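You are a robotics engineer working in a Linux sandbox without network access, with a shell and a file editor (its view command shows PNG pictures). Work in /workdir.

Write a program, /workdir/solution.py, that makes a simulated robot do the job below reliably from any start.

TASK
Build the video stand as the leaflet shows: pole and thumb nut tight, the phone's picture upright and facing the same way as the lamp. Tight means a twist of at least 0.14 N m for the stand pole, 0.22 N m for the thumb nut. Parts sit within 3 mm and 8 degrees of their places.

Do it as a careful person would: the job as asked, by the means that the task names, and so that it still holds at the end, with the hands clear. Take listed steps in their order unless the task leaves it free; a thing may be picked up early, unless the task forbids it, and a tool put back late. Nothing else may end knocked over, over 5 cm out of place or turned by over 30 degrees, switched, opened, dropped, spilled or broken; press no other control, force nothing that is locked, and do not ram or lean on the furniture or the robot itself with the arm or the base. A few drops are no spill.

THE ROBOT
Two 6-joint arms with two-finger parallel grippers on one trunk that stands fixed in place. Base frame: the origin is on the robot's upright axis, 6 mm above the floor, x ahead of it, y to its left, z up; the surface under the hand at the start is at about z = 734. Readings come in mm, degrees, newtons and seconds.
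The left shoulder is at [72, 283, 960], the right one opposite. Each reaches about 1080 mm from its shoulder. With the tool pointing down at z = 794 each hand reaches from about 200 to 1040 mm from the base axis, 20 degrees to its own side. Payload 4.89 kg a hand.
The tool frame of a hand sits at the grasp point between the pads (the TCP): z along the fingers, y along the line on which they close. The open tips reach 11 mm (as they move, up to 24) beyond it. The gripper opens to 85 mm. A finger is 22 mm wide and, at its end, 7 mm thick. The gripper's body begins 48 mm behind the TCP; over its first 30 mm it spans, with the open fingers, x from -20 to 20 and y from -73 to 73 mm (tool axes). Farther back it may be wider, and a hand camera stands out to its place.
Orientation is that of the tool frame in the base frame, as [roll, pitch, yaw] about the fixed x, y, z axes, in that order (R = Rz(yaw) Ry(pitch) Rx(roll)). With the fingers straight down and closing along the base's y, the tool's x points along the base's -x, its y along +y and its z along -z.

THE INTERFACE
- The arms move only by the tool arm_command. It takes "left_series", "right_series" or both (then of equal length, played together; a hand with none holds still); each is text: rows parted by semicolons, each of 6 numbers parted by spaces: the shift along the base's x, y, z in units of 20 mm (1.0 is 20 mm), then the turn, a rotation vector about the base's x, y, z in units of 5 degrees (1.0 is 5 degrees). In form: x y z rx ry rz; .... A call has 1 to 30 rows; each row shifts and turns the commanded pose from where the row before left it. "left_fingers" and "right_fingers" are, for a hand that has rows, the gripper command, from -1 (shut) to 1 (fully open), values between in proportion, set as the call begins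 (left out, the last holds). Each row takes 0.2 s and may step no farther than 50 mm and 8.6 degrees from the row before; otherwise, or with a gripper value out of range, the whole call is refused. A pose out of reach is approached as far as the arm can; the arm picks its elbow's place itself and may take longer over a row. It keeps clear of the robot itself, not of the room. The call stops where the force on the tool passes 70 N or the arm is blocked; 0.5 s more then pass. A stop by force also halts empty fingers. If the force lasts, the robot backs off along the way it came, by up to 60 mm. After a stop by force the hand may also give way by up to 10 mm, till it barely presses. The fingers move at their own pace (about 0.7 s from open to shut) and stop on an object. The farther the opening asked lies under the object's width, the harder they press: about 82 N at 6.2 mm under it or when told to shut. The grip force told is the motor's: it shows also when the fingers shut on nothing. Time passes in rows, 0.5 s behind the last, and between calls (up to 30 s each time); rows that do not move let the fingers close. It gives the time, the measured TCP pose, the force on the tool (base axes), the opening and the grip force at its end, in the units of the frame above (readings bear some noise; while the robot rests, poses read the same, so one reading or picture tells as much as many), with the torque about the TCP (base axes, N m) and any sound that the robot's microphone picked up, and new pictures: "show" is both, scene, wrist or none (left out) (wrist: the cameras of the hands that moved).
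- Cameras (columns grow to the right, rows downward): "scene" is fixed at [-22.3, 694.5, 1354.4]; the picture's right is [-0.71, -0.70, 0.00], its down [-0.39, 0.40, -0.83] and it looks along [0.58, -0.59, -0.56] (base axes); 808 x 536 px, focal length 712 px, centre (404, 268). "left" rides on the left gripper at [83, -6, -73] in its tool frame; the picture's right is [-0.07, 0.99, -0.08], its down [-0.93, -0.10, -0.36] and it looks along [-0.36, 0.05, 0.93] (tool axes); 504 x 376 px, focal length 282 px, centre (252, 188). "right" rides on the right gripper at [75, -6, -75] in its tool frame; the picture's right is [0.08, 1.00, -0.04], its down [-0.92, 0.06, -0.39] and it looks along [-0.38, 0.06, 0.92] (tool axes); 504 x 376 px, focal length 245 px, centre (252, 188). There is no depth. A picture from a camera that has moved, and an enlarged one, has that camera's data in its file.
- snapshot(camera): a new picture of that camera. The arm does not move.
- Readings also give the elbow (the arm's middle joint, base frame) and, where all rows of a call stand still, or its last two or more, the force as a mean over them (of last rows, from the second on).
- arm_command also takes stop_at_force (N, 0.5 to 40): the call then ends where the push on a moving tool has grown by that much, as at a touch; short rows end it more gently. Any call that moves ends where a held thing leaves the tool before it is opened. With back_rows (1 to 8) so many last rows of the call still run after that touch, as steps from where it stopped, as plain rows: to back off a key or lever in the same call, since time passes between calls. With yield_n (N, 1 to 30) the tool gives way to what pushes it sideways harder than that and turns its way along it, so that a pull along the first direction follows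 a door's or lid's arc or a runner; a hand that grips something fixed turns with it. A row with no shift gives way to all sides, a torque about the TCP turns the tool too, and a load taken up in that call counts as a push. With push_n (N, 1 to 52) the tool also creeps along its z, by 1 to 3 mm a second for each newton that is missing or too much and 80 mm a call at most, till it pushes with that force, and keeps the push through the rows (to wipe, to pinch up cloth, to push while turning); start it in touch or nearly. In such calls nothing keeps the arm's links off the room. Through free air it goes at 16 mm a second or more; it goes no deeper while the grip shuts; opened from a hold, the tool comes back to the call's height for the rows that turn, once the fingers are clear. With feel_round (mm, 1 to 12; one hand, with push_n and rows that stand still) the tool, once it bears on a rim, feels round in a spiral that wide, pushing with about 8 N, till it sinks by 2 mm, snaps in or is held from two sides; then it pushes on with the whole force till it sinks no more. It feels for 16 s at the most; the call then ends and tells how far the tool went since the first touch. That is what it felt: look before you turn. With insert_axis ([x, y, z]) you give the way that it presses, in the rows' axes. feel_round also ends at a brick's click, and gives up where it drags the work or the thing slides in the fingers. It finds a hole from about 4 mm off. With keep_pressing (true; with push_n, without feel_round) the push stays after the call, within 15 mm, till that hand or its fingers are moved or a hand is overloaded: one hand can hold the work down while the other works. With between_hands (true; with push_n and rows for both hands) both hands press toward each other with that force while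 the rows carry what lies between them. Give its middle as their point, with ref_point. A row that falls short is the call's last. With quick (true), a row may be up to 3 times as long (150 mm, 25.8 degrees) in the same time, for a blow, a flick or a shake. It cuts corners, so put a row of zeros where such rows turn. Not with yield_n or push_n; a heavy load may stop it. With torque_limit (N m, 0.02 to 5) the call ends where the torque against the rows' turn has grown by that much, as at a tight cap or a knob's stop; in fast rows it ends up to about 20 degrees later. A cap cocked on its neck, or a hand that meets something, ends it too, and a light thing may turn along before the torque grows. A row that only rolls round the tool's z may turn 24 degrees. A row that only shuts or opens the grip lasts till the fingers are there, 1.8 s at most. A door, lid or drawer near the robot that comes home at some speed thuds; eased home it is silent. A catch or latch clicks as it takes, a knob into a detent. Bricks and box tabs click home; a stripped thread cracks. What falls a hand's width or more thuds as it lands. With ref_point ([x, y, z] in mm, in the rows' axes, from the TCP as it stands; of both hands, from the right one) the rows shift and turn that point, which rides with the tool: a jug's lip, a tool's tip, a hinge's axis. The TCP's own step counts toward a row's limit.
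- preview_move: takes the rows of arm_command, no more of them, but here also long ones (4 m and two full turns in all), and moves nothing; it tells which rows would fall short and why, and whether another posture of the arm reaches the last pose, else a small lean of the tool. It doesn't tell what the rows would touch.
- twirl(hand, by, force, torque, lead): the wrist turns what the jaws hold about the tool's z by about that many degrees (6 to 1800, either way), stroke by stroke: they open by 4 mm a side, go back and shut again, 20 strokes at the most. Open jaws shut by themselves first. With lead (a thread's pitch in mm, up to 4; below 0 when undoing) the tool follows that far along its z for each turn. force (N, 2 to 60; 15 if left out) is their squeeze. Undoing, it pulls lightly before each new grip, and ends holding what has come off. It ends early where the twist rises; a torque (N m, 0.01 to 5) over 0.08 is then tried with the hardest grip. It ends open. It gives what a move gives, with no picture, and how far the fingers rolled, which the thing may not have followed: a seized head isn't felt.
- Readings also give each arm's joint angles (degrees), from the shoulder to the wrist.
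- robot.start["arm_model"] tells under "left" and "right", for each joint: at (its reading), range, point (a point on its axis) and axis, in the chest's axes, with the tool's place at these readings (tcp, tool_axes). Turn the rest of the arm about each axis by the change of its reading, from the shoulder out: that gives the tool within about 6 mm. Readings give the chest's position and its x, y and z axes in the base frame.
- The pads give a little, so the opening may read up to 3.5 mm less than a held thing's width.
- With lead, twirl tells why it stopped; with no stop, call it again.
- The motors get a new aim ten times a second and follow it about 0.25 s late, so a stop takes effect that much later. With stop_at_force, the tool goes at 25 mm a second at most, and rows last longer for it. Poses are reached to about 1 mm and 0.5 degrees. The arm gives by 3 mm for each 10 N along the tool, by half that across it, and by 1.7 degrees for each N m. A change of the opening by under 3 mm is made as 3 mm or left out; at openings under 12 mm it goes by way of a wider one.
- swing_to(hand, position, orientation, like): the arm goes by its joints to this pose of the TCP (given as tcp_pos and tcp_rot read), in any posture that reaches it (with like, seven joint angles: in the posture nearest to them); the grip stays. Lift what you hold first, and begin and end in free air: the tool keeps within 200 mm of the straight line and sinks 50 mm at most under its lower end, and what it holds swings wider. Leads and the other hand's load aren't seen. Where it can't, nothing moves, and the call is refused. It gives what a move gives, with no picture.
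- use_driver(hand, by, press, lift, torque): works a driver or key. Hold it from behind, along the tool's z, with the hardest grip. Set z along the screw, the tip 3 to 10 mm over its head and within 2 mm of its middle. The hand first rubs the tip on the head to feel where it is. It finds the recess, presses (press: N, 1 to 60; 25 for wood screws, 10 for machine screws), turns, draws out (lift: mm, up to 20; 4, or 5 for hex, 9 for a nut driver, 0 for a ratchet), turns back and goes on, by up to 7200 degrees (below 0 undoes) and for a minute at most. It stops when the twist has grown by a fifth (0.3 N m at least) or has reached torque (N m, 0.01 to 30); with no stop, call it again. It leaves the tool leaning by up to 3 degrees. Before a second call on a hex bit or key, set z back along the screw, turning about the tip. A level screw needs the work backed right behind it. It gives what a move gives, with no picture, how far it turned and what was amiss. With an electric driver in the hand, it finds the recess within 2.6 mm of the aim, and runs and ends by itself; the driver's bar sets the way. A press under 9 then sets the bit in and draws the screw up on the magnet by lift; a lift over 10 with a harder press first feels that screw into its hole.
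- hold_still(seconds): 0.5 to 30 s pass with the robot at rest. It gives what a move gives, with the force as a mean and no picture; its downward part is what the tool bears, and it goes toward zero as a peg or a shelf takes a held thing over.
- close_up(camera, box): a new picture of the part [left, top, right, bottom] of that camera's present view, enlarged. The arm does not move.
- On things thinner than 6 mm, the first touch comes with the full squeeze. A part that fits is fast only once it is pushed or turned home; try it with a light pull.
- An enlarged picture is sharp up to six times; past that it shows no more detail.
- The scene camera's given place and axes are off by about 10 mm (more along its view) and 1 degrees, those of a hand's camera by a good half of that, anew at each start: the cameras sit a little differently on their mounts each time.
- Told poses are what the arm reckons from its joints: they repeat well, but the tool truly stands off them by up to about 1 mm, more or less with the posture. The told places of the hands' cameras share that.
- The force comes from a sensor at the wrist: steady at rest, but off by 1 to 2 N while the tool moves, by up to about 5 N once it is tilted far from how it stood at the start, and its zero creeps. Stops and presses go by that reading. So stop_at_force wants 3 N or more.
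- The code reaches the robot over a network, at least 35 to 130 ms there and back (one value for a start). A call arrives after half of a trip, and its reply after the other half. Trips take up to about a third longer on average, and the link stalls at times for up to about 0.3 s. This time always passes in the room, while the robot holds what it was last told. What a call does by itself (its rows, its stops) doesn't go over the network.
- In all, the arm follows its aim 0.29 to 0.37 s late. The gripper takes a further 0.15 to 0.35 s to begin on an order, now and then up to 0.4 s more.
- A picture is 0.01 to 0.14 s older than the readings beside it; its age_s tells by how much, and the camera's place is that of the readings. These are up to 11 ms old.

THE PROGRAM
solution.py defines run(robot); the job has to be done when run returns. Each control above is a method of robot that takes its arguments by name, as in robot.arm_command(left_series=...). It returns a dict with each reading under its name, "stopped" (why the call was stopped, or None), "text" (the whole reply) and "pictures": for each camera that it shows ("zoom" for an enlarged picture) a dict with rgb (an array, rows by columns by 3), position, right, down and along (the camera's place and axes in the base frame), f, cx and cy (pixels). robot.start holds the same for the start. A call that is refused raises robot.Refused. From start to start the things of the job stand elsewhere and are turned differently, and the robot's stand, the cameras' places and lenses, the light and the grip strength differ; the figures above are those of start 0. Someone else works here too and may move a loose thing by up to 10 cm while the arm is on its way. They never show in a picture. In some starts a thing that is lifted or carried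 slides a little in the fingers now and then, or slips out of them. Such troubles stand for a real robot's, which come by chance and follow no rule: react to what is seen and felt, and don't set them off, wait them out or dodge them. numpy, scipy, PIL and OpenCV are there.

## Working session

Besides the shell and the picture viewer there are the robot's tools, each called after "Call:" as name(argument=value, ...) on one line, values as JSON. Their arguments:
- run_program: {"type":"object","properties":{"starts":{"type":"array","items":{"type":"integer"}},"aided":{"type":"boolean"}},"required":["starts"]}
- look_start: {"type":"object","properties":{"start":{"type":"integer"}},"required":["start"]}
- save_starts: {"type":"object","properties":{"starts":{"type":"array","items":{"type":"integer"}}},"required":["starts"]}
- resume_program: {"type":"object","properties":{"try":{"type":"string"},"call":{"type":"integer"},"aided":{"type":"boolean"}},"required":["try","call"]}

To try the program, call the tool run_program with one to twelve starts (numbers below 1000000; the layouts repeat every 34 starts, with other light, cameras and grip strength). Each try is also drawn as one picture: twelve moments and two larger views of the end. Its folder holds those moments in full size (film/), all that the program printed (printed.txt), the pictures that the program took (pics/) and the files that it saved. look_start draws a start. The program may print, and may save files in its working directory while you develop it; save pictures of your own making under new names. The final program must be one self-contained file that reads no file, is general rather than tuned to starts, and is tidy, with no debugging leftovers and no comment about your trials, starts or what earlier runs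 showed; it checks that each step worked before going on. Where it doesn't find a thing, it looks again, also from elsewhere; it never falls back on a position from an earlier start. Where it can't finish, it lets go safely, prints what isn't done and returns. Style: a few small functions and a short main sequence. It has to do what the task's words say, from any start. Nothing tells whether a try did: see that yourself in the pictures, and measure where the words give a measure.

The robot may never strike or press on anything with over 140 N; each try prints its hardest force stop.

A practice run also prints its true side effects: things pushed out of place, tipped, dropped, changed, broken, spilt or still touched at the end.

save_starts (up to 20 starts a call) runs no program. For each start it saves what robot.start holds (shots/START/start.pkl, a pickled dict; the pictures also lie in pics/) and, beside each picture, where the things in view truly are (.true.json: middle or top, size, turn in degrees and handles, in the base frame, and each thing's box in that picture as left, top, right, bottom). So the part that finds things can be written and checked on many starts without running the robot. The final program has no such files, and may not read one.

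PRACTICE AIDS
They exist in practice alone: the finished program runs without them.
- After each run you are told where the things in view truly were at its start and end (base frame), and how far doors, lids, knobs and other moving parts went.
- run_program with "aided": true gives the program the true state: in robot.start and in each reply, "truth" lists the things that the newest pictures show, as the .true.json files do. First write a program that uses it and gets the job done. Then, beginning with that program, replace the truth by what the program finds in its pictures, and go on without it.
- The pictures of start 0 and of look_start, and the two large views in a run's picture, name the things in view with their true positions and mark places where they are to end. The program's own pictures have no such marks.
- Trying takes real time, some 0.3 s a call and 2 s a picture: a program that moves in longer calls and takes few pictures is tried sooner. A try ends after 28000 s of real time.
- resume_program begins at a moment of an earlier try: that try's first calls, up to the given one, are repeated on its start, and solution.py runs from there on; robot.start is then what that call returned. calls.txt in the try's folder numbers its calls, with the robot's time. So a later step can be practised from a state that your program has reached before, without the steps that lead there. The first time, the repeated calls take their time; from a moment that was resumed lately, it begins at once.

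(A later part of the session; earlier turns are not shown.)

Call:
run_program(starts=[3,16], aided=true)

```text
start 3: the program ran to its end; ended at 1212 s after 684 calls; force stops 0; side effects: none; picture: runs/020_start3/film.png
truly, at the start (base frame, mm): stand foot middle [705.0, -80.0, 768.0], turned 133.0 degrees; cross bar middle [562.0, -86.0, 760.0], turned -70.0 degrees; riser middle [487.0, 146.0, 774.0], turned 135.0 degrees; riser middle [766.0, -214.0, 774.0], turned -35.0 degrees; phone cradle middle [684.0, 120.0, 770.0], turned 146.0 degrees; demo phone middle [765.0, -321.0, 786.0], turned 96.0 degrees; video lamp middle [726.0, 301.0, 761.0], turned -155.0 degrees; amber diffuser middle [557.0, -277.0, 783.0], turned -84.0 degrees; lamp battery middle [799.0, -328.0, 783.0], turned 87.0 degrees; microphone holder middle [706.0, -188.0, 772.0], turned -45.0 degrees; microphone middle [713.0, -496.0, 775.0], turned -56.0 degrees; windscreen middle [656.0, -427.0, 772.0]; stand pole middle [447.0, 95.0, 759.0], turned -60.0 degrees; thumb nut middle [779.0, -167.0, 762.0], turned -15.0 degrees; beige work board middle [648.0, -99.0, 755.0], turned -84.0 degrees
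truly, at the end (base frame, mm): stand foot middle [705.0, -78.0, 768.0], turned 128.0 degrees; cross bar middle [691.0, -62.0, 837.0], turned -137.0 degrees; riser middle [629.0, -149.0, 852.0], turned -47.0 degrees; phone cradle middle [673.0, -42.0, 848.0], turned -137.0 degrees; demo phone middle [673.0, -43.0, 881.0], turned -137.0 degrees; video lamp middle [779.0, -3.0, 890.0], turned 43.0 degrees; amber diffuser middle [788.0, -12.0, 904.0], turned -137.0 degrees; lamp battery middle [772.0, 5.0, 905.0], turned -137.0 degrees; microphone holder middle [629.0, -149.0, 878.0], turned -49.0 degrees; microphone middle [629.0, -149.0, 909.0], turned -64.0 degrees; windscreen middle [629.0, -148.0, 934.0]; stand pole middle [705.0, -77.0, 813.0], turned -158.0 degrees; thumb nut middle [705.0, -77.0, 851.0], turned -105.0 degrees
  -0.5  0. ]
[ 1097| 146|c596]    fit grasp lamp battery 0.49 moved [ 0.5 -0.6 -1.7] [-0.  -0.   0.3]
[ 1104| 146|c602]    held d [-0.1  0.1  0.5] F [0.8, 0.2, 0.2] M [-0.05, 0.1, 0.08] open 36.0 76.7
[ 1120| 147|c609]    fit measure lamp battery 0.54 moved [1.1 0.6 0.4] [ 1.  -1.   0.4] video lamp 0.51 moved [ 0.  -0.3  0. ] [ 0.   0.  -0.2]
[ 1134| 147|c614]    lowered 0.3 d [0.6 0.3 0.3] F [1.4, -0.5, 1.4] M [0.03, 0.21, -0.02] open 36.0 76.8
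[ 1139| 147|c618]    fit sits lamp battery 0.68 moved [ 0.1 -0.1 -0.3] [ 0.  -0.6  0.1] video lamp 0.47 moved [-0.   0.2 -0. ] [-0.  -0.  -0.1]
The lamp battery is fitted.
[ 1139| 147|c618] ===== windscreen
[ 1139| 147|c618] STATE windscreen
[ 1146| 148|c624]    sight windscreen 2 views [0.1 1.3 0.1 0.  0. ]
[ 1149| 149|c625] grasp windscreen right cost 0.8 w 32.8 lean 0/0 err [0.1 1.3 0.1 0.  0. ]
[ 1152| 149|c628]    fit grasp windscreen 0.43 moved [-0.8 -0.6  2.1] [0.  0.  1.6]
[ 1159| 149|c632]    held d [-0.2  0.1 -0.2] F [1.4, -0.1, 0.7] M [0.01, 0.21, 0.03] open 29.0 0.5
[ 1206| 150|c639]    fit measure windscreen 0.55 moved [-2.6  0.3  0.7] [ 0.9  2.5 -0.9] microphone 0.46 moved [-0.6  0.1  0.5] [0.  0.  0.2]
[ 1241| 150|c642]    lowered -3.1 d [-0.2  0.1 -3.1] F [1.2, 0.1, 2.1] M [0.0, 0.21, 0.02] open 29.0 0.1
[ 1251| 150|c646]    fit sits windscreen 0.66 moved [ 0.  -1.2  3.2] [-3.2  2.4  0.1] microphone 0.47 moved [ 0.1 -0.1 -0. ] [ 0.  0. -0.]
The windscreen is fitted.
[ 1251| 150|c646] ===== demo phone
[ 1251| 150|c646] STATE demo_phone
[ 1258| 151|c652]    sight demo phone 2 views [ 0.2  0.4 -0.8 -0.9  0. ]
[ 1260| 151|c653] grasp demo phone right cost 0.4 w 8.4 lean 0/0 err [ 0.2  0.4 -0.8 -0.9  0. ]
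[ 1266| 151|c657]    fit grasp demo phone 0.65 moved [ 0.3 -0.9  2.3] [0.  0.  0.5]
[ 1271| 151|c663]    held d [ 0.3 -0.1 -0.3] F [0.2, 0.1, 1.0] M [-0.07, 0.15, 0.11] open 8.2 40.8
[ 1286| 152|c670]    fit measure demo phone 0.47 moved [0.  0.1 1.1] [-0.2  0.1 -0.1] phone cradle 0.47 moved [ 0.5  0.1 -0.1] [ 0.   0.  -0.4]
[ 1297| 152|c675]    lowered -0.2 d [ 0.4 -0.5 -0.2] F [1.2, -0.2, 2.1] M [0.01, 0.19, 0.01] open 8.2 40.5
[ 1301| 153|c679]    fit sits demo phone 0.50 moved [-0.4  0.5 -0.2] [0.5 0.1 0.2] phone cradle 0.50 moved [ 0.2  0.  -0.1] [ 0.   0.  -0.1]
The demo phone is fitted.
The video stand is built.
[ 1308| 153|c684] VERDICT OK |  pole 1.8/0 s bar 0.5/0 b nut 0.3/0 riser 0.8/0 riser 0.6/0 radle 0.5/0 older 0.1/0  lamp 1.2/0 phone 1.3/0 fuser 1.1/0 ttery 1.1/0 creen 1.5/0 phone 1.2/0

start 16: the program ran to its end; ended at 1414 s after 810 calls; force stops 0; side effects: none; picture: runs/020_start16/film.png
truly, at the start (base frame, mm): stand foot middle [470.0, 27.0, 772.0], turned -163.0 degrees; cross bar middle [348.0, 78.0, 764.0], turned 102.0 degrees; riser middle [285.0, 430.0, 756.0], turned -94.0 degrees; riser middle [476.0, -148.0, 778.0], turned 76.0 degrees; phone cradle middle [590.0, 201.0, 755.0], turned -94.0 degrees; demo phone middle [517.0, -156.0, 790.0], turned 98.0 degrees; video lamp middle [564.0, 377.0, 777.0], turned -164.0 degrees; amber diffuser middle [340.0, -110.0, 786.0], turned -96.0 degrees; lamp battery middle [560.0, -95.0, 787.0], turned -83.0 degrees; microphone holder middle [326.0, -224.0, 775.0], turned 41.0 degrees; microphone middle [493.0, -317.0, 778.0], turned 56.0 degrees; windscreen middle [401.0, -236.0, 776.0]; stand pole middle [474.0, 149.0, 771.0], turned -57.0 degrees; thumb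 nut middle [237.0, 185.0, 754.0], turned -30.0 degrees; beige work board middle [418.0, 68.0, 759.0], turned -84.0 degrees; video stand leaflet middle [754.0, 96.0, 879.0], turned -94.0 degrees
truly, at the end (base frame, mm): stand foot middle [472.0, 29.0, 772.0], turned -171.0 degrees; cross bar middle [455.0, 40.0, 840.0], turned -124.0 degrees; riser middle [531.0, 115.0, 855.0], turned 145.0 degrees; riser middle [414.0, -58.0, 855.0], turned 146.0 degrees; phone cradle middle [433.0, 55.0, 851.0], turned -124.0 degrees; demo phone middle [432.0, 55.0, 885.0], turned 56.0 degrees; video lamp middle [528.0, 117.0, 893.0], turned 55.0 degrees; amber diffuser middle [538.0, 110.0, 908.0], turned -124.0 degrees; lamp battery middle [519.0, 122.0, 908.0], turned -124.0 degrees; microphone holder middle [414.0, -58.0, 881.0], turned 57.0 degrees; microphone middle [414.0, -58.0, 913.0], turned 64.0 degrees; windscreen middle [414.0, -59.0, 938.0]; stand pole middle [472.0, 29.0, 816.0], turned -52.0 degrees; thumb nut middle [472.0, 29.0, 854.0], turned -97.0 degrees
]    fit grasp lamp battery 0.66 moved [-0.9 -0.1  0.3] [-0.  -0.   0.1]
[ 1267| 153|c726]    held d [ 0.2 -0.1  0.5] F [-0.6, 0.4, 0.4] M [-0.05, -0.06, 0.02] open 35.6 57.2
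[ 1278| 154|c733]    fit measure lamp battery 0.52 moved [ 0.2 -0.3 -0.3] [-0.9 -0.5 -0.4] video lamp 0.47 moved [ 0.2  0.4 -0.4] [0.  0.  0.2]
[ 1290| 154|c738]    lowered 0.3 d [ 0.2 -0.7  0.2] F [0.3, 0.0, 1.5] M [0.02, 0.03, 0.04] open 35.6 57.2
[ 1294| 155|c742]    fit sits lamp battery 0.60 moved [-0.3  0.4  0.2] [ 0.1 -0.   0.4] video lamp 0.47 moved [-0.  -0.1  0.1] [-0.  0.  0.]
The lamp battery is fitted.
[ 1294| 155|c742] ===== windscreen
[ 1294| 155|c742] STATE windscreen
[ 1302| 155|c748]    sight windscreen 2 views [ 0.5 -0.4 -0.3  0.   0. ]
[ 1305| 156|c749] grasp windscreen right cost 0.9 w 32.8 lean 0/0 err [ 0.5 -0.4 -0.3  0.   0. ]
[ 1308| 157|c752]    fit grasp windscreen 0.40 moved [-1.9  0.1  3.3] [ 0.  -0.   2.2]
[ 1316| 157|c757]    held d [ 0.2 -0.2  0. ] F [0.4, -0.3, 1.9] M [0.04, 0.03, -0.01] open 28.8 0.7
[ 1359| 157|c764]    fit measure windscreen 0.61 moved [-1.6  0.6  0.7] [ 0.2  0.4 -0.9] microphone 0.38 moved [ 0.6 -0.5 -0.1] [ 0.  -0.   0.4]
[ 1410| 157|c769]    lowered -2.8 d [ 0.5  0.1 -2.8] F [0.4, -0.7, 2.6] M [0.08, 0.04, -0.02] open 29.1 0.7
[ 1421| 158|c773]    fit sits windscreen 0.56 moved [-1.1 -0.1  3.2] [ 2.6  3.  -7.2] microphone 0.35 moved [ 0.  -0.1  0.8] [ 0.  -0.   0.2]
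The windscreen is fitted.
[ 1422| 158|c773] ===== demo phone
[ 1422| 158|c773] STATE demo_phone
[ 1428| 158|c779]    sight demo phone 2 views [-0.3 -0.2 -1.  -0.8  0. ]
[ 1431| 158|c780] grasp demo phone right cost 0.5 w 8.4 lean 0/0 err [-0.3 -0.2 -1.  -0.8  0. ]
[ 1434| 158|c783]    fit grasp demo phone 0.45 moved [-0.4  1.1 -0.1] [ 0.  -0.   0.5]
[ 1440| 158|c789]    held d [0.1 0.4 0.5] F [0.4, -0.5, 0.7] M [0.06, 0.03, -0.01] open 8.4 44.8
[ 1454| 160|c796]    fit measure demo phone 0.51 moved [-0.2 -0.5 -0.2] [-0.7  0.4 -0.1] phone cradle 0.45 moved [ 0.3 -0.2 -0.3] [0.  0.  0.3]
[ 1463| 160|c801]    lowered -0.2 d [ 0.1  0.  -0.2] F [0.9, -0.3, 1.5] M [0.01, 0.13, -0.01] open 8.4 45.2
[ 1466| 161|c805]    fit sits demo phone 0.50 moved [ 0.4 -0.3 -0.4] [-0.7 -0.6  0.3] phone cradle 0.48 moved [-0.2  0.1 -0. ] [ 0.   0.  -0.1]
The demo phone is fitted.
The video stand is built.
[ 1472| 161|c810] VERDICT OK |  pole 0.5/0 s bar 0.8/0 b nut 0.3/0 riser 0.4/0 riser 0.4/0 radle 0.4/0 older 0.1/0  lamp 1.8/0 phone 0.3/0 fuser 1.5/0 ttery 1.2/0 creen 1.5/0 phone 1.1/0
```

View /workdir/runs/020_start16/film.png

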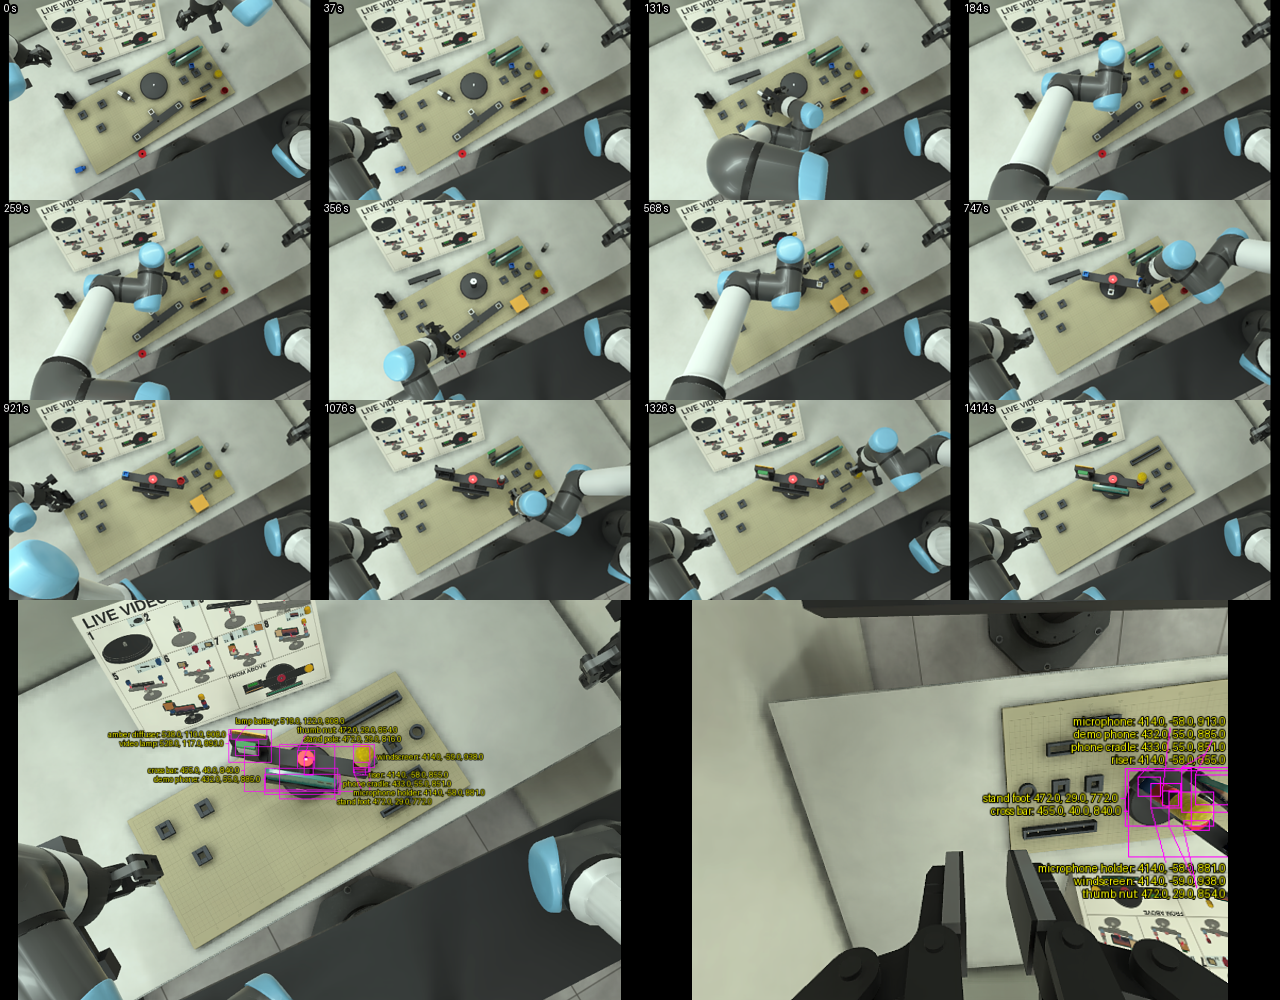

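```bash
cd /workdir && grep -v STATE runs/020_start16/printed.txt | cut -c1-230 | head -130; ls runs/020_start16 | grep -v -e '^ov_' -e '^fit_' -e '^state_'
```

```text
[    8|   2|c12] sweep (0, 90, 180, -90)
[  150| 100|c63] surveyed; missing [] k 0.996
[  169| 101|c70]    sight stand foot 2 views [-0.9  0.5  0.6  0.   0. ]
[  169| 101|c70] ===== stand pole
[  174| 102|c76]    sight stand pole 2 views [-0.7 -0.2 -0.4  0.  -0. ]
[  177| 104|c76] grasp stand pole left cost 7.5 w 25.9 lean 45/45 err [-0.7 -0.2 -0.4  0.  -0. ]
[  182| 104|c79]    fit grasp stand pole 0.58 moved [-0.  -0.6  0.5] [-0.   0.  -0.1]
[  186| 104|c82]    held d [ 0.4  0.4 -0.4] F [-0.8, 0.4, -0.6] M [0.01, -0.1, -0.07] open 25.1 45.3
[  188| 104|c83] set_down stand pole [513.2 117.7 757.3] tilt 0
[  199| 105|c89]    fit measure stand pole 0.57 moved [-0.1  0.   0.6] [-0.2 -0.1 -0.1]
[  204| 105|c92]    lowered 0.9 d [0.1 0.1 0.8] F [2.7, 0.6, 0.4] M [0.01, 0.29, -0.22] open 25.1 45.5
[  213| 106|c101]    sight stand pole 2 views [-0.8  0.1  0.2  0.   0.3]
[  214| 106|c101] grasp stand pole left cost 0.2 w 25.9 lean 0/0 err [-0.8  0.1  0.2  0.   0.3]
[  217| 107|c104]    fit grasp stand pole 0.59 moved [-0.2  0.3  0.6] [0.  0.  0.7]
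[  222| 107|c110]    held d [0.4 0.6 0.4] F [0.2, 0.0, 1.1] M [0.01, 0.0, 0.01] open 25.7 50.5
[  231| 107|c117]    fit measure stand pole 0.35 moved [ 0.2  0.2 -0.1] [-0.   0.5  1.8] stand foot 0.70 moved [ 0.6 -0.   0.2] [-0.  -0.   1.5]
[  236| 107|c122]    lowered 5.6 d [-0.2  1.1  5.6] F [-2.5, 1.5, -1.8] M [-0.05, -0.01, 0.01] open 25.7 50.4
[  247| 107|c124]    before ease d [469.5  28.1 831.4] F [-3.2, 1.9, 4.2] M [0.06, 0.08, 0.03] open 25.7 50.3
[  368| 108|c173]    < arm_command ['torque_limit'] stopped in row 5 (left hand): the torque grew by the amount asked; the commanded pose is now the measured one
[  368| 108|c173]    twist stopped roll -65 d [0.2 0.4 0.1] F [0.0, 0.3, -0.3] M [0.01, 0.0, -0.1] open 25.7 57.6
[  384| 108|c185]    before ease d [469.8  27.8 825.4] F [-4.9, 3.0, 21.9] M [0.13, 0.17, 0.67] open 25.7 57.0
[  386| 108|c186]    tighten True d [ 0.1  0.3 -0.5] F [-1.2, 0.2, 5.0] M [0.08, 0.05, 0.52] open 25.7 57.7
[  387| 108|c187]    TRUE d foot [470.0, 28.0, 772.0] y-163.0 t0 [758.0, 786.0]; d pole [470.0, 28.0, 816.0] y-44.0 t0 [776.0, 856.0]; ss bar [348.0, 78.0, 764.0] y102.0 t0 [758.0, 770.0]; mb nut [237.0, 185.0, 754.0] y-30.0 t0 [7
[  396| 108|c195]    sight stand foot 2 views [-0.5 -0.2  0.8  0.   0. ]
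The stand pole is fitted.
[  396| 108|c195] ===== cross bar
[  401| 109|c201]    sight cross bar 2 views [-0.4 -0.1 -0.1  0.2  0. ]
[  402| 109|c201] grasp cross bar left cost 1.1 w 31.8 lean 0/0 err [-0.4 -0.1 -0.1  0.2  0. ]
[  405| 109|c204]    fit grasp cross bar 0.61 moved [0.3 0.3 0.6] [-0.  0.  0.]
[  411| 109|c210]    held d [0.1 0.6 0.1] F [-0.3, -0.1, -0.2] M [0.04, -0.06, 0.01] open 31.6 56.1
[  429| 111|c217]    fit measure cross bar 0.54 moved [0.1 0.5 0.2] [ 0.1 -0.   0.2] stand pole 0.46 moved [ 0.1 -0.2 -0.4] [0.  0.  2.1]
[  437| 111|c222]    lowered 0.5 d [0.1 0.  0.5] F [-0.1, -0.9, 0.3] M [0.11, -0.06, 0.02] open 31.6 56.7
[  440| 112|c226]    fit sits cross bar 0.56 moved [ 0.1 -0.  -0. ] [-0.1 -0.3 -0. ] stand pole 0.51 moved [ 0.2 -0.   0.3] [ 0.   0.  -0.4]
The cross bar is fitted.
[  440| 112|c226] ===== thumb nut
[  451| 113|c233]    sight thumb nut 2 views [-0.5  0.3  0.3  0.   0. ]
[  457| 114|c234] grasp thumb nut left cost 3.0 w 30.8 lean 0/0 err [-0.5  0.3  0.3  0.   0. ]
[  460| 114|c237]    fit grasp thumb nut 0.65 moved [-1.1  0.4  1.3] [-0.  -0.  -1.2]
[  465| 114|c243]    held d [ 0.2 -0.8  0.4] F [-0.2, 0.5, -0.2] M [-0.07, -0.04, 0.01] open 30.4 46.1
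[  477| 115|c250]    fit measure thumb nut 0.65 moved [-0.   0.1 -0.7] [ 0.3 -0.5 -3.9] stand pole 0.44 moved [ 0.4  0.1 -0.2] [ 0.   0.  -0.8]
[  483| 115|c255]    lowered 6.8 d [ 0.3 -0.1  6.8] F [0.8, 0.5, 0.4] M [-0.03, 0.03, 0.02] open 29.4 34.8
[  503| 115|c257]    before ease d [469.2  27.2 885.6] F [-2.0, 1.2, 7.1] M [0.05, 0.07, 0.03] open 29.4 34.6
[  676| 115|c312]    < arm_command ['torque_limit'] stopped in row 6 (left hand): the torque grew by the amount asked; the commanded pose is now the measured one
[  676| 115|c312]    twist stopped roll -58 d [ 0.3  0.2 -0.4] F [-0.3, 0.5, -0.4] M [-0.04, -0.09, -0.11] open 29.4 57.5
[  698| 116|c325]    before ease d [471.1  27.8 878.9] F [-2.7, 1.8, 20.0] M [-0.04, -0.17, 0.41] open 31.3 57.8
[  700| 116|c326]    tighten True d [ 0.9  0.1 -0.2] F [0.8, -0.7, 5.4] M [-0.08, -0.25, 0.24] open 31.3 58.1
[  701| 116|c327]    TRUE d foot [472.0, 29.0, 772.0] y-171.0 t0 [758.0, 786.0]; d pole [472.0, 29.0, 816.0] y-52.0 t0 [776.0, 856.0]; ss bar [455.0, 40.0, 841.0] y-124.0 t0 [835.0, 846.0]; mb nut [472.0, 29.0, 854.0] y-97.0 t0 [8
[  711| 116|c335]    sight stand foot 2 views [-0.4 -0.1  0.8  0.   0. ]
[  717| 117|c341]    fit locate_stand cross bar 0.51 moved [ 0.2 -0.6 -0.1] [-0.   0.  -1.7]
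The thumb nut is fitted.
[  717| 117|c341] ===== lamp's riser
[  731| 119|c348]    sight lamp's riser 2 views [ 0.2  0.  -0.1  0.  -0. ]
[  731| 119|c348] grasp lamp's riser left cost 7.4 w 19.9 lean 45/45 err [ 0.2  0.  -0.1  0.  -0. ]
[  736| 119|c351]    fit grasp lamp's riser 0.60 moved [-0.1 -0.1  0.1] [-0.   0.   0.2]
[  742| 119|c357]    held d [-0.1 -0.2  0.9] F [1.9, 0.9, 3.1] M [-0.21, 0.24, -0.18] open 20.1 57.8
[  758| 120|c364]    fit measure lamp's riser 0.59 moved [ 1.2 -0.6  0.4] [ 0.1 -0.5  0.1] cross bar 0.61 moved [ 0.7 -0.2 -0.2] [-0.   0.  -0.1]
[  767| 120|c369]    lowered 0.2 d [-0.5  0.   0.2] F [1.8, 0.5, 1.3] M [0.01, 0.21, -0.15] open 20.1 57.7
[  771| 120|c373]    fit sits lamp's riser 0.54 moved [ 0.1 -0.1  0. ] [-0.2  0.4 -0.1] cross bar 0.63 moved [0.4 0.2 0. ] [-0.  -0.   0.1]
The lamp's riser is fitted.
[  771| 120|c373] ===== microphone's riser
[  777| 120|c379]    sight microphone's riser 2 views [-0.1  0.2  0.3  0.1  0. ]
[  780| 121|c380] grasp microphone's riser right cost 2.3 w 19.9 lean 15/15 err [-0.1  0.2  0.3  0.1  0. ]
[  782| 121|c383]    fit grasp microphone's riser 0.70 moved [ 0.4  0.1 -0.3] [ 0. -0.  0.]
[  789| 121|c389]    held d [-0.5 -0.6  0.1] F [0.6, -0.5, 2.3] M [0.08, 0.15, 0.07] open 20.1 58.1
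[  803| 122|c396]    fit measure microphone's riser 0.56 moved [-0.3  0.8 -0.2] [0.6 0.9 1. ] cross bar 0.54 moved [-0.9  0.4 -0. ] [ 0.  -0.   0.3]
[  810| 122|c400]    lowered 0.4 d [0.6 0.2 0.4] F [1.5, -0.3, 2.1] M [0.04, 0.18, 0.06] open 20.1 57.7
[  813| 122|c404]    fit sits microphone's riser 0.64 moved [-0.2 -0.1 -0.2] [ 0.1 -0.3 -0.5] cross bar 0.50 moved [ 0.3 -0.4  0.1] [ 0.   0.  -0.3]
The microphone's riser is fitted.
[  814| 122|c404] ===== phone cradle
[  819| 122|c410]    sight phone cradle 2 views [ 0.3 -0.2 -0.8  0.   0. ]
[  821| 124|c410] hand_over phone cradle
[  824| 124|c411] grasp phone cradle left cost 1.7 w 20.5 lean 0/45 err [ 0.3 -0.2 -0.8  0.   0. ]
[  827| 124|c414]    fit grasp phone cradle 0.76 moved [0.1 0.1 0.5] [-0. -0. -0.]
[  832| 124|c420]    held d [-0.2 -0.2  0.1] F [-0.6, 0.0, -0.4] M [0.01, -0.1, 0.03] open 20.1 45.7
[  844| 125|c427]    fit measure phone cradle 0.66 moved [0.  0.4 0.9] [0.1 0.1 0.1]
[  844| 125|c427] grasp phone cradle right cost 4.1 w 17.0 lean 45/0 err [ 0.5 -0.   0.5  0.   0.3]
[  848| 125|c430]    fit grasp phone cradle 0.70 moved [-0.2 -0.7  0.5] [ 0. -0.  0.]
[  856| 125|c436]    held d [ 0.5 -0.4 -0.1] F [0.7, -0.3, -0.1] M [0.23, 0.11, 0.05] open 17.1 36.7
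[  871| 126|c444]    fit measure phone cradle 0.58 moved [-0.2 -0.6 -0.5] [-0.6 -0.8 -0. ] cross bar 0.43 moved [ 0.   0.2 -0.1] [-0.   0.   0.3]
[  880| 126|c449]    lowered -0.1 d [-0.3 -0.1 -0. ] F [1.3, -0.7, 1.7] M [0.1, 0.1, 0.01] open 17.1 36.6
[  883| 126|c453]    fit sits phone cradle 0.62 moved [ 0.1 -0.1  0. ] [-0.   0.   0.1] cross bar 0.49 moved [ 0.2 -0.4 -0.2] [ 0.   0.  -0.2]
The phone cradle is fitted.
[  883| 126|c453] ===== microphone holder
[  891| 127|c459]    sight microphone holder 2 views [ 0.   0.4  0.4 -3.7  0. ]
[  896| 129|c460] grasp microphone holder right cost 1.2 w 27.8 lean 0/0 err [ 0.   0.4  0.4 -3.7  0. ]
[  899| 129|c463]    fit grasp microphone holder 0.59 moved [-0.2  0.1  0.1] [ 0.  -0.   0.6]
[  905| 129|c468]    held d [-0.6  0.7  0.6] F [0.7, -0.6, 1.3] M [0.1, 0.08, 0.03] open 27.6 45.8
[  917| 129|c475]    fit measure microphone holder 0.55 moved [ 0.5  0.2 -0.4] [-0.3 -0.4  2.5] microphone's riser 0.47 moved [-0.1  0.3  0.5] [ 0. -0. -0.]
[  929| 129|c480]    lowered -0.6 d [ 0.6  0.4 -0.6] F [0.4, -0.4, 1.9] M [0.06, 0.05, 0.05] open 27.6 45.3
[  933| 130|c484]    fit sits microphone holder 0.56 moved [-0.1 -0.4  0. ] [ 0.1 -0.1  1.4] microphone's riser 0.38 moved [0.  0.  0.1] [0.  0.  0.3]
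The microphone holder is fitted.
[  933| 130|c484] ===== video lamp
[  939| 130|c490]    sight video lamp 2 views [ 0.  -1.2  0.4  0.   0.1]
[  941| 130|c491] grasp video lamp left cost 1.9 w 69.6 lean 25/0 err [ 0.  -1.2  0.4  0.   0.1]
[  945| 130|c494]    fit grasp video lamp 0.60 moved [-0.3 -0.1  0.1] [-0. -0. -0.]
[  950| 130|c500]    held d [-0.8 -0.   0.1] F [0.1, 0.4, 0.4] M [-0.01, -0.02, 0.01] open 69.8 57.2
[  968| 131|c507]    fit measure video lamp 0.50 moved [-0.3  0.3  0. ] [ 0.1 -0.3  0.3] lamp's riser 0.39 moved [ 0.9 -1.2 -0. ] [ 0.  -0.  -0.9]
[  979| 131|c512]    lowered -0.8 d [ 0.3 -0.1 -0.8] F [-0.9, 0.1, 0.8] M [-0.01, -0.13, 0.04] open 69.8 56.5
[  983| 132|c516]    fit sits video lamp 0.53 moved [-0.   0.2 -0.1] [-0.   0.4 -0. ] lamp's riser 0.39 moved [0.2 0.4 0.1] [-0.  -0.   0.1]
The video lamp is fitted.
[  983| 132|c516] ===== microphone
[  990| 132|c522]    sight microphone 2 views [-0.1 -0.7  0.9  0.   0. ]
[  992| 132|c523] grasp microphone right cost 0.1 w 19.9 lean 0/0 err [-0.1 -0.7  0.9  0.   0. ]
[  995| 133|c526]    fit grasp microphone 0.65 moved [-0.2  0.3  0.6] [-0.  -0.  -2.6]
[ 1000| 133|c532]    held d [ 0.6  0.6 -0.5] F [0.2, -0.4, 1.2] M [0.08, 0.0, 0.02] open 19.5 51.5
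[ 1010| 133|c539]    fit measure microphone 0.50 moved [-1.3 -0.3  0.2] [-0.3  0.4  4.4] microphone holder 0.42 moved [ 1.5 -0.9 -1. ] [ 0.  -0.   0.8]
[ 1021| 133|c544]    lowered -0.1 d [-0.3 -0.4 -0.1] F [0.9, 0.3, 2.4] M [-0.01, 0.1, 0.0] open 19.5 52.1
[ 1025| 134|c548]    fit sits microphone 0.67 moved [-0.2  0.1  0.2] [-0.1  0.  -1.5] microphone holder 0.42 moved [-0.4 -0.  -0. ] [ 0.  -0.  -0.3]
The microphone is fitted.
[ 1025| 134|c548] ===== amber diffuser
[ 1033| 134|c554]    sight amber diffuser 2 views LOST
[ 1033| 134|c554] sweep [ 30 130 -70]
[ 1079| 139|c599]    sight amber diffuser 2 views [-1.2 -3.4 -4.7  0.  -5. ]
[ 1080| 140|c599] hand_over amber diffuser
[ 1080| 140|c599] grasp amber diffuser right cost 13.4 w 61.7 lean 9/45 err [-1.2 -3.4 -4.7  0.  -5. ]
[ 1082| 140|c602]    fit grasp amber diffuser 0.43 moved [ 1.8  2.2 -4.7] [ 0.   0.  -0.9]
Trying again: the fingers missed the amber diffuser.
[ 1099| 141|c614]    sight stand foot 2 views [-0.3 -0.1  0.6  0.   0. ]
[ 1109| 142|c621]    fit locate_stand cross bar 0.54 moved [ 0.4 -0.7 -0.1] [0. 0. 0.]
[ 1118| 143|c627]    sight amber diffuser 2 views LOST
[ 1118| 143|c627] sweep [ 30 130 -70]
[ 1163| 149|c670]    sight amber diffuser 2 views [ 0.2 -0.1  0.4  0.  -2.5]
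[ 1163| 149|c670] hand_over amber diffuser
[ 1164| 149|c670] grasp amber diffuser right cost 5.2 w 61.7 lean 6/52 err [ 0.2 -0.1  0.4  0.  -2.5]
[ 1168| 149|c673]    fit grasp amber diffuser 0.65 moved [-0.1 -0.8  1.3] [-0.  -0.  -1.1]
[ 1174| 149|c678]    held d [-0.4 -0.1  0. ] F [0.8, -0.7, 1.8] M [0.09, 0.11, 0.03] open 61.7 51.0
[ 1193| 150|c685]    fit measure amber diffuser 0.61 moved [ 0.  -0.5  0.2] [-1.7  0.7 -0.2]
[ 1193| 150|c685] grasp amber diffuser left cost 4.3 w 3.0 lean 54/0 err [0.5 0.7 0.4 0.  0.3]
[ 1196| 150|c688]    fit grasp amber diffuser 0.74 moved [-0.9  0.5  0.2] [ 0.  -0.   0.1]
[ 1206| 150|c694]    held d [-0.2 -0.7 -0.1] F [2.7, 1.6, -0.5] M [-0.11, 0.18, -0.3] open 2.8 52.8
calls.txt
film
film.png
pics
printed.txt
solution.py
```

```bash
cd /workdir && ls runs/020_start16/film runs/020_start3/film view | head -80; python - <<'E'
import cv2,numpy as np
a=cv2.imread('runs/020_start16/film.png')[680:860,130:500]; b=cv2.imread('runs/020_start3/film.png')[600:1000,0:640]
cv2.imwrite('view/e.png',np.vstack([cv2.resize(a,(1280,622),interpolation=cv2.INTER_CUBIC),cv2.resize(b,(1280,800),interpolation=cv2.INTER_CUBIC)[:560]]))
E
```

```text
runs/020_start16/film:
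00_0s.png
01_37s.png
02_131s.png
03_184s.png
04_259s.png
05_356s.png
06_568s.png
07_747s.png
08_921s.png
09_1076s.png
10_1326s.png
11_1414s.png

runs/020_start3/film:
00_0s.png
01_41s.png
02_113s.png
03_165s.png
04_229s.png
05_325s.png
06_430s.png
07_600s.png
08_808s.png
09_949s.png
10_1117s.png
11_1212s.png

view:
a.png
b.png
```

View /workdir/view/e.png

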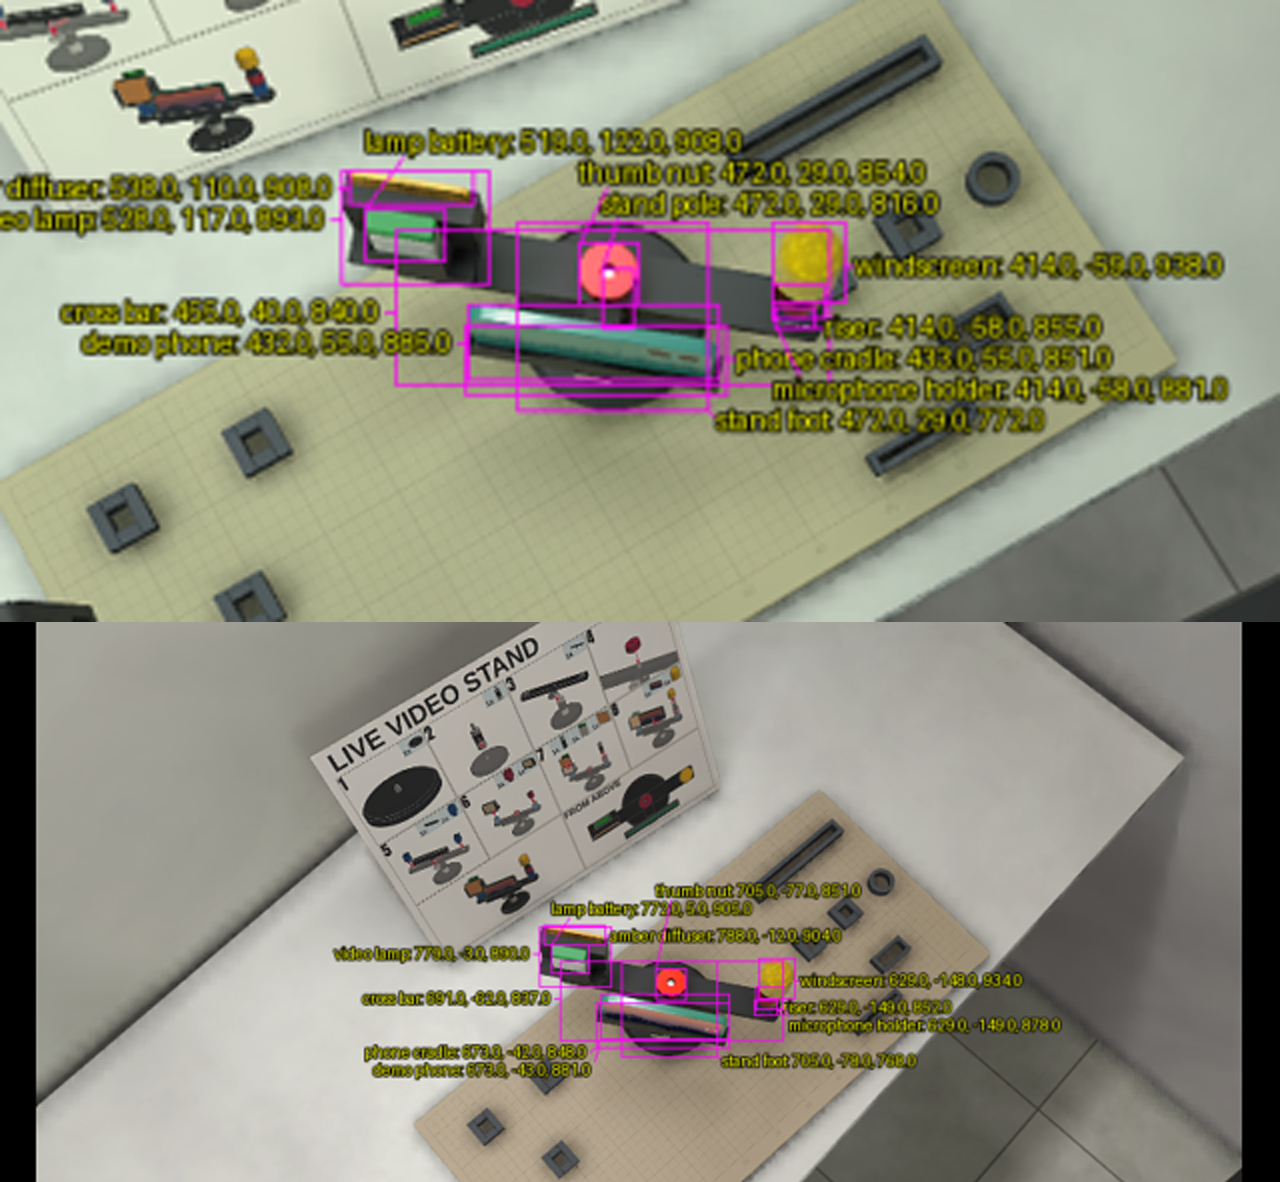

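```bash
cd /workdir && sed -n '300,328p' runs/020_start16/calls.txt | cut -c1-200; grep -e TRUE -e tighten -e 'before ease' -e 'twist st' -e Trying -e ' < ' runs/020_start3/printed.txt | cut -c1-330; ls runs/020_start3 | grep ov_ | tr '\n' ' '
```

```text
300 590.7 s arm_command
301 591.8 s arm_command
302 593.0 s arm_command
303 594.3 s arm_command
304 602.5 s arm_command
305 604.7 s arm_command
306 608.0 s arm_command
307 609.2 s arm_command
308 610.3 s arm_command
309 611.5 s arm_command
310 612.6 s arm_command
311 614.2 s arm_command
312 616.4 s arm_command
313 617.7 s arm_command
314 621.1 s arm_command
315 622.2 s arm_command
316 623.4 s arm_command
317 624.5 s arm_command
318 625.7 s arm_command
319 627.2 s arm_command
320 628.4 s arm_command
321 629.5 s arm_command
322 630.7 s arm_command
323 631.8 s arm_command
324 633.0 s arm_command
325 634.1 s arm_command
326 635.3 s arm_command
327 635.4 s snapshot
328 637.2 s arm_command
[  257| 117|c120]    before ease d [704.6 -80.  826.8] F [1.3, -1.1, 4.3] M [0.08, 0.1, 0.05] open 25.7 59.3
[  367| 118|c167]    < arm_command ['torque_limit'] stopped in row 13 (left hand): the torque grew by the amount asked; the commanded pose is now the measured one
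[  367| 118|c167]    twist stopped roll 6 d [-2.5  3.   4.3] F [-0.8, 0.3, 0.0] M [-0.02, -0.06, -0.08] open 26.1 77.7
[  385| 118|c181]    before ease d [703.3 -79.  828.2] F [-7.0, 4.9, 20.9] M [0.22, 0.41, 0.66] open 25.7 78.1
[  387| 118|c182]    tighten True d [-1.1  0.5  5.3] F [-4.6, 3.1, 9.7] M [0.15, 0.23, 0.44] open 25.7 77.8
[  387| 118|c183]    TRUE d foot [704.0, -78.0, 768.0] y128.0 t0 [754.0, 782.0]; d pole [704.0, -78.0, 813.0] y-158.0 t0 [772.0, 853.0]; ss bar [562.0, -86.0, 760.0] y-70.0 t0 [754.0, 766.0]; mb nut [780.0, -167.0, 762.0] y-15.0 t0 [754.0, 770.0];
[  493| 125|c253]    before ease d [703.6 -77.6 881.2] F [-2.4, -2.5, 7.3] M [0.17, 0.3, 0.03] open 30.0 57.0
[  663| 125|c315]    < arm_command ['torque_limit'] stopped in row 8 (right hand): the torque grew by the amount asked; the commanded pose is now the measured one
[  663| 125|c315]    twist stopped roll -30 d [-0.1 -0.3  0.1] F [0.1, -0.9, 0.5] M [0.16, 0.06, -0.09] open 31.7 78.3
[  689| 125|c332]    before ease d [704.8 -78.  877.2] F [-3.1, -2.6, 20.5] M [-0.04, 0.24, 0.42] open 30.7 77.7
[  691| 125|c333]    tighten True d [ 0.5 -0.5  1.4] F [-0.5, -1.2, 8.5] M [-0.05, 0.13, 0.39] open 30.7 77.2
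[  691| 125|c334]    TRUE d foot [705.0, -78.0, 768.0] y128.0 t0 [754.0, 782.0]; d pole [705.0, -77.0, 813.0] y-158.0 t0 [772.0, 853.0]; ss bar [691.0, -62.0, 837.0] y-137.0 t0 [831.0, 843.0]; mb nut [705.0, -77.0, 851.0] y-105.0 t0 [843.0, 859.0];
ov_0073_grasp.jpg ov_0086_measure.jpg ov_0100_grasp.jpg ov_0113_measure.jpg ov_0201_grasp.jpg ov_0214_measure.jpg ov_0223_sits.jpg ov_0233_grasp.jpg ov_0246_measure.jpg ov_0348_locate_stand.jpg ov_0358_grasp.jpg ov_0371_measure.jpg ov_0380_sits.jpg ov_0390_grasp.jpg ov_0402_measure.jpg ov_0409_sits.jpg ov_0419_grasp.jpg ov_0432_measure.jpg ov_0444_measure.jpg ov_0453_sits.jpg ov_0464_grasp.jpg ov_0477_measure.jpg ov_0486_sits.jpg ov_0496_grasp.jpg ov_0506_measure.jpg ov_0509_grasp.jpg ov_0523_measure.jpg ov_0530_sits.jpg ov_0540_grasp.jpg ov_0550_measure.jpg ov_0556_sits.jpg ov_0566_grasp.jpg ov_0576_measure.jpg ov_0586_sits.jpg ov_0596_grasp.jpg ov_0609_measure.jpg ov_0618_sits.jpg ov_0628_grasp.jpg ov_0639_measure.jpg ov_0646_sits.jpg ov_0657_grasp.jpg ov_0670_measure.jpg ov_0679_sits.jpg 
```

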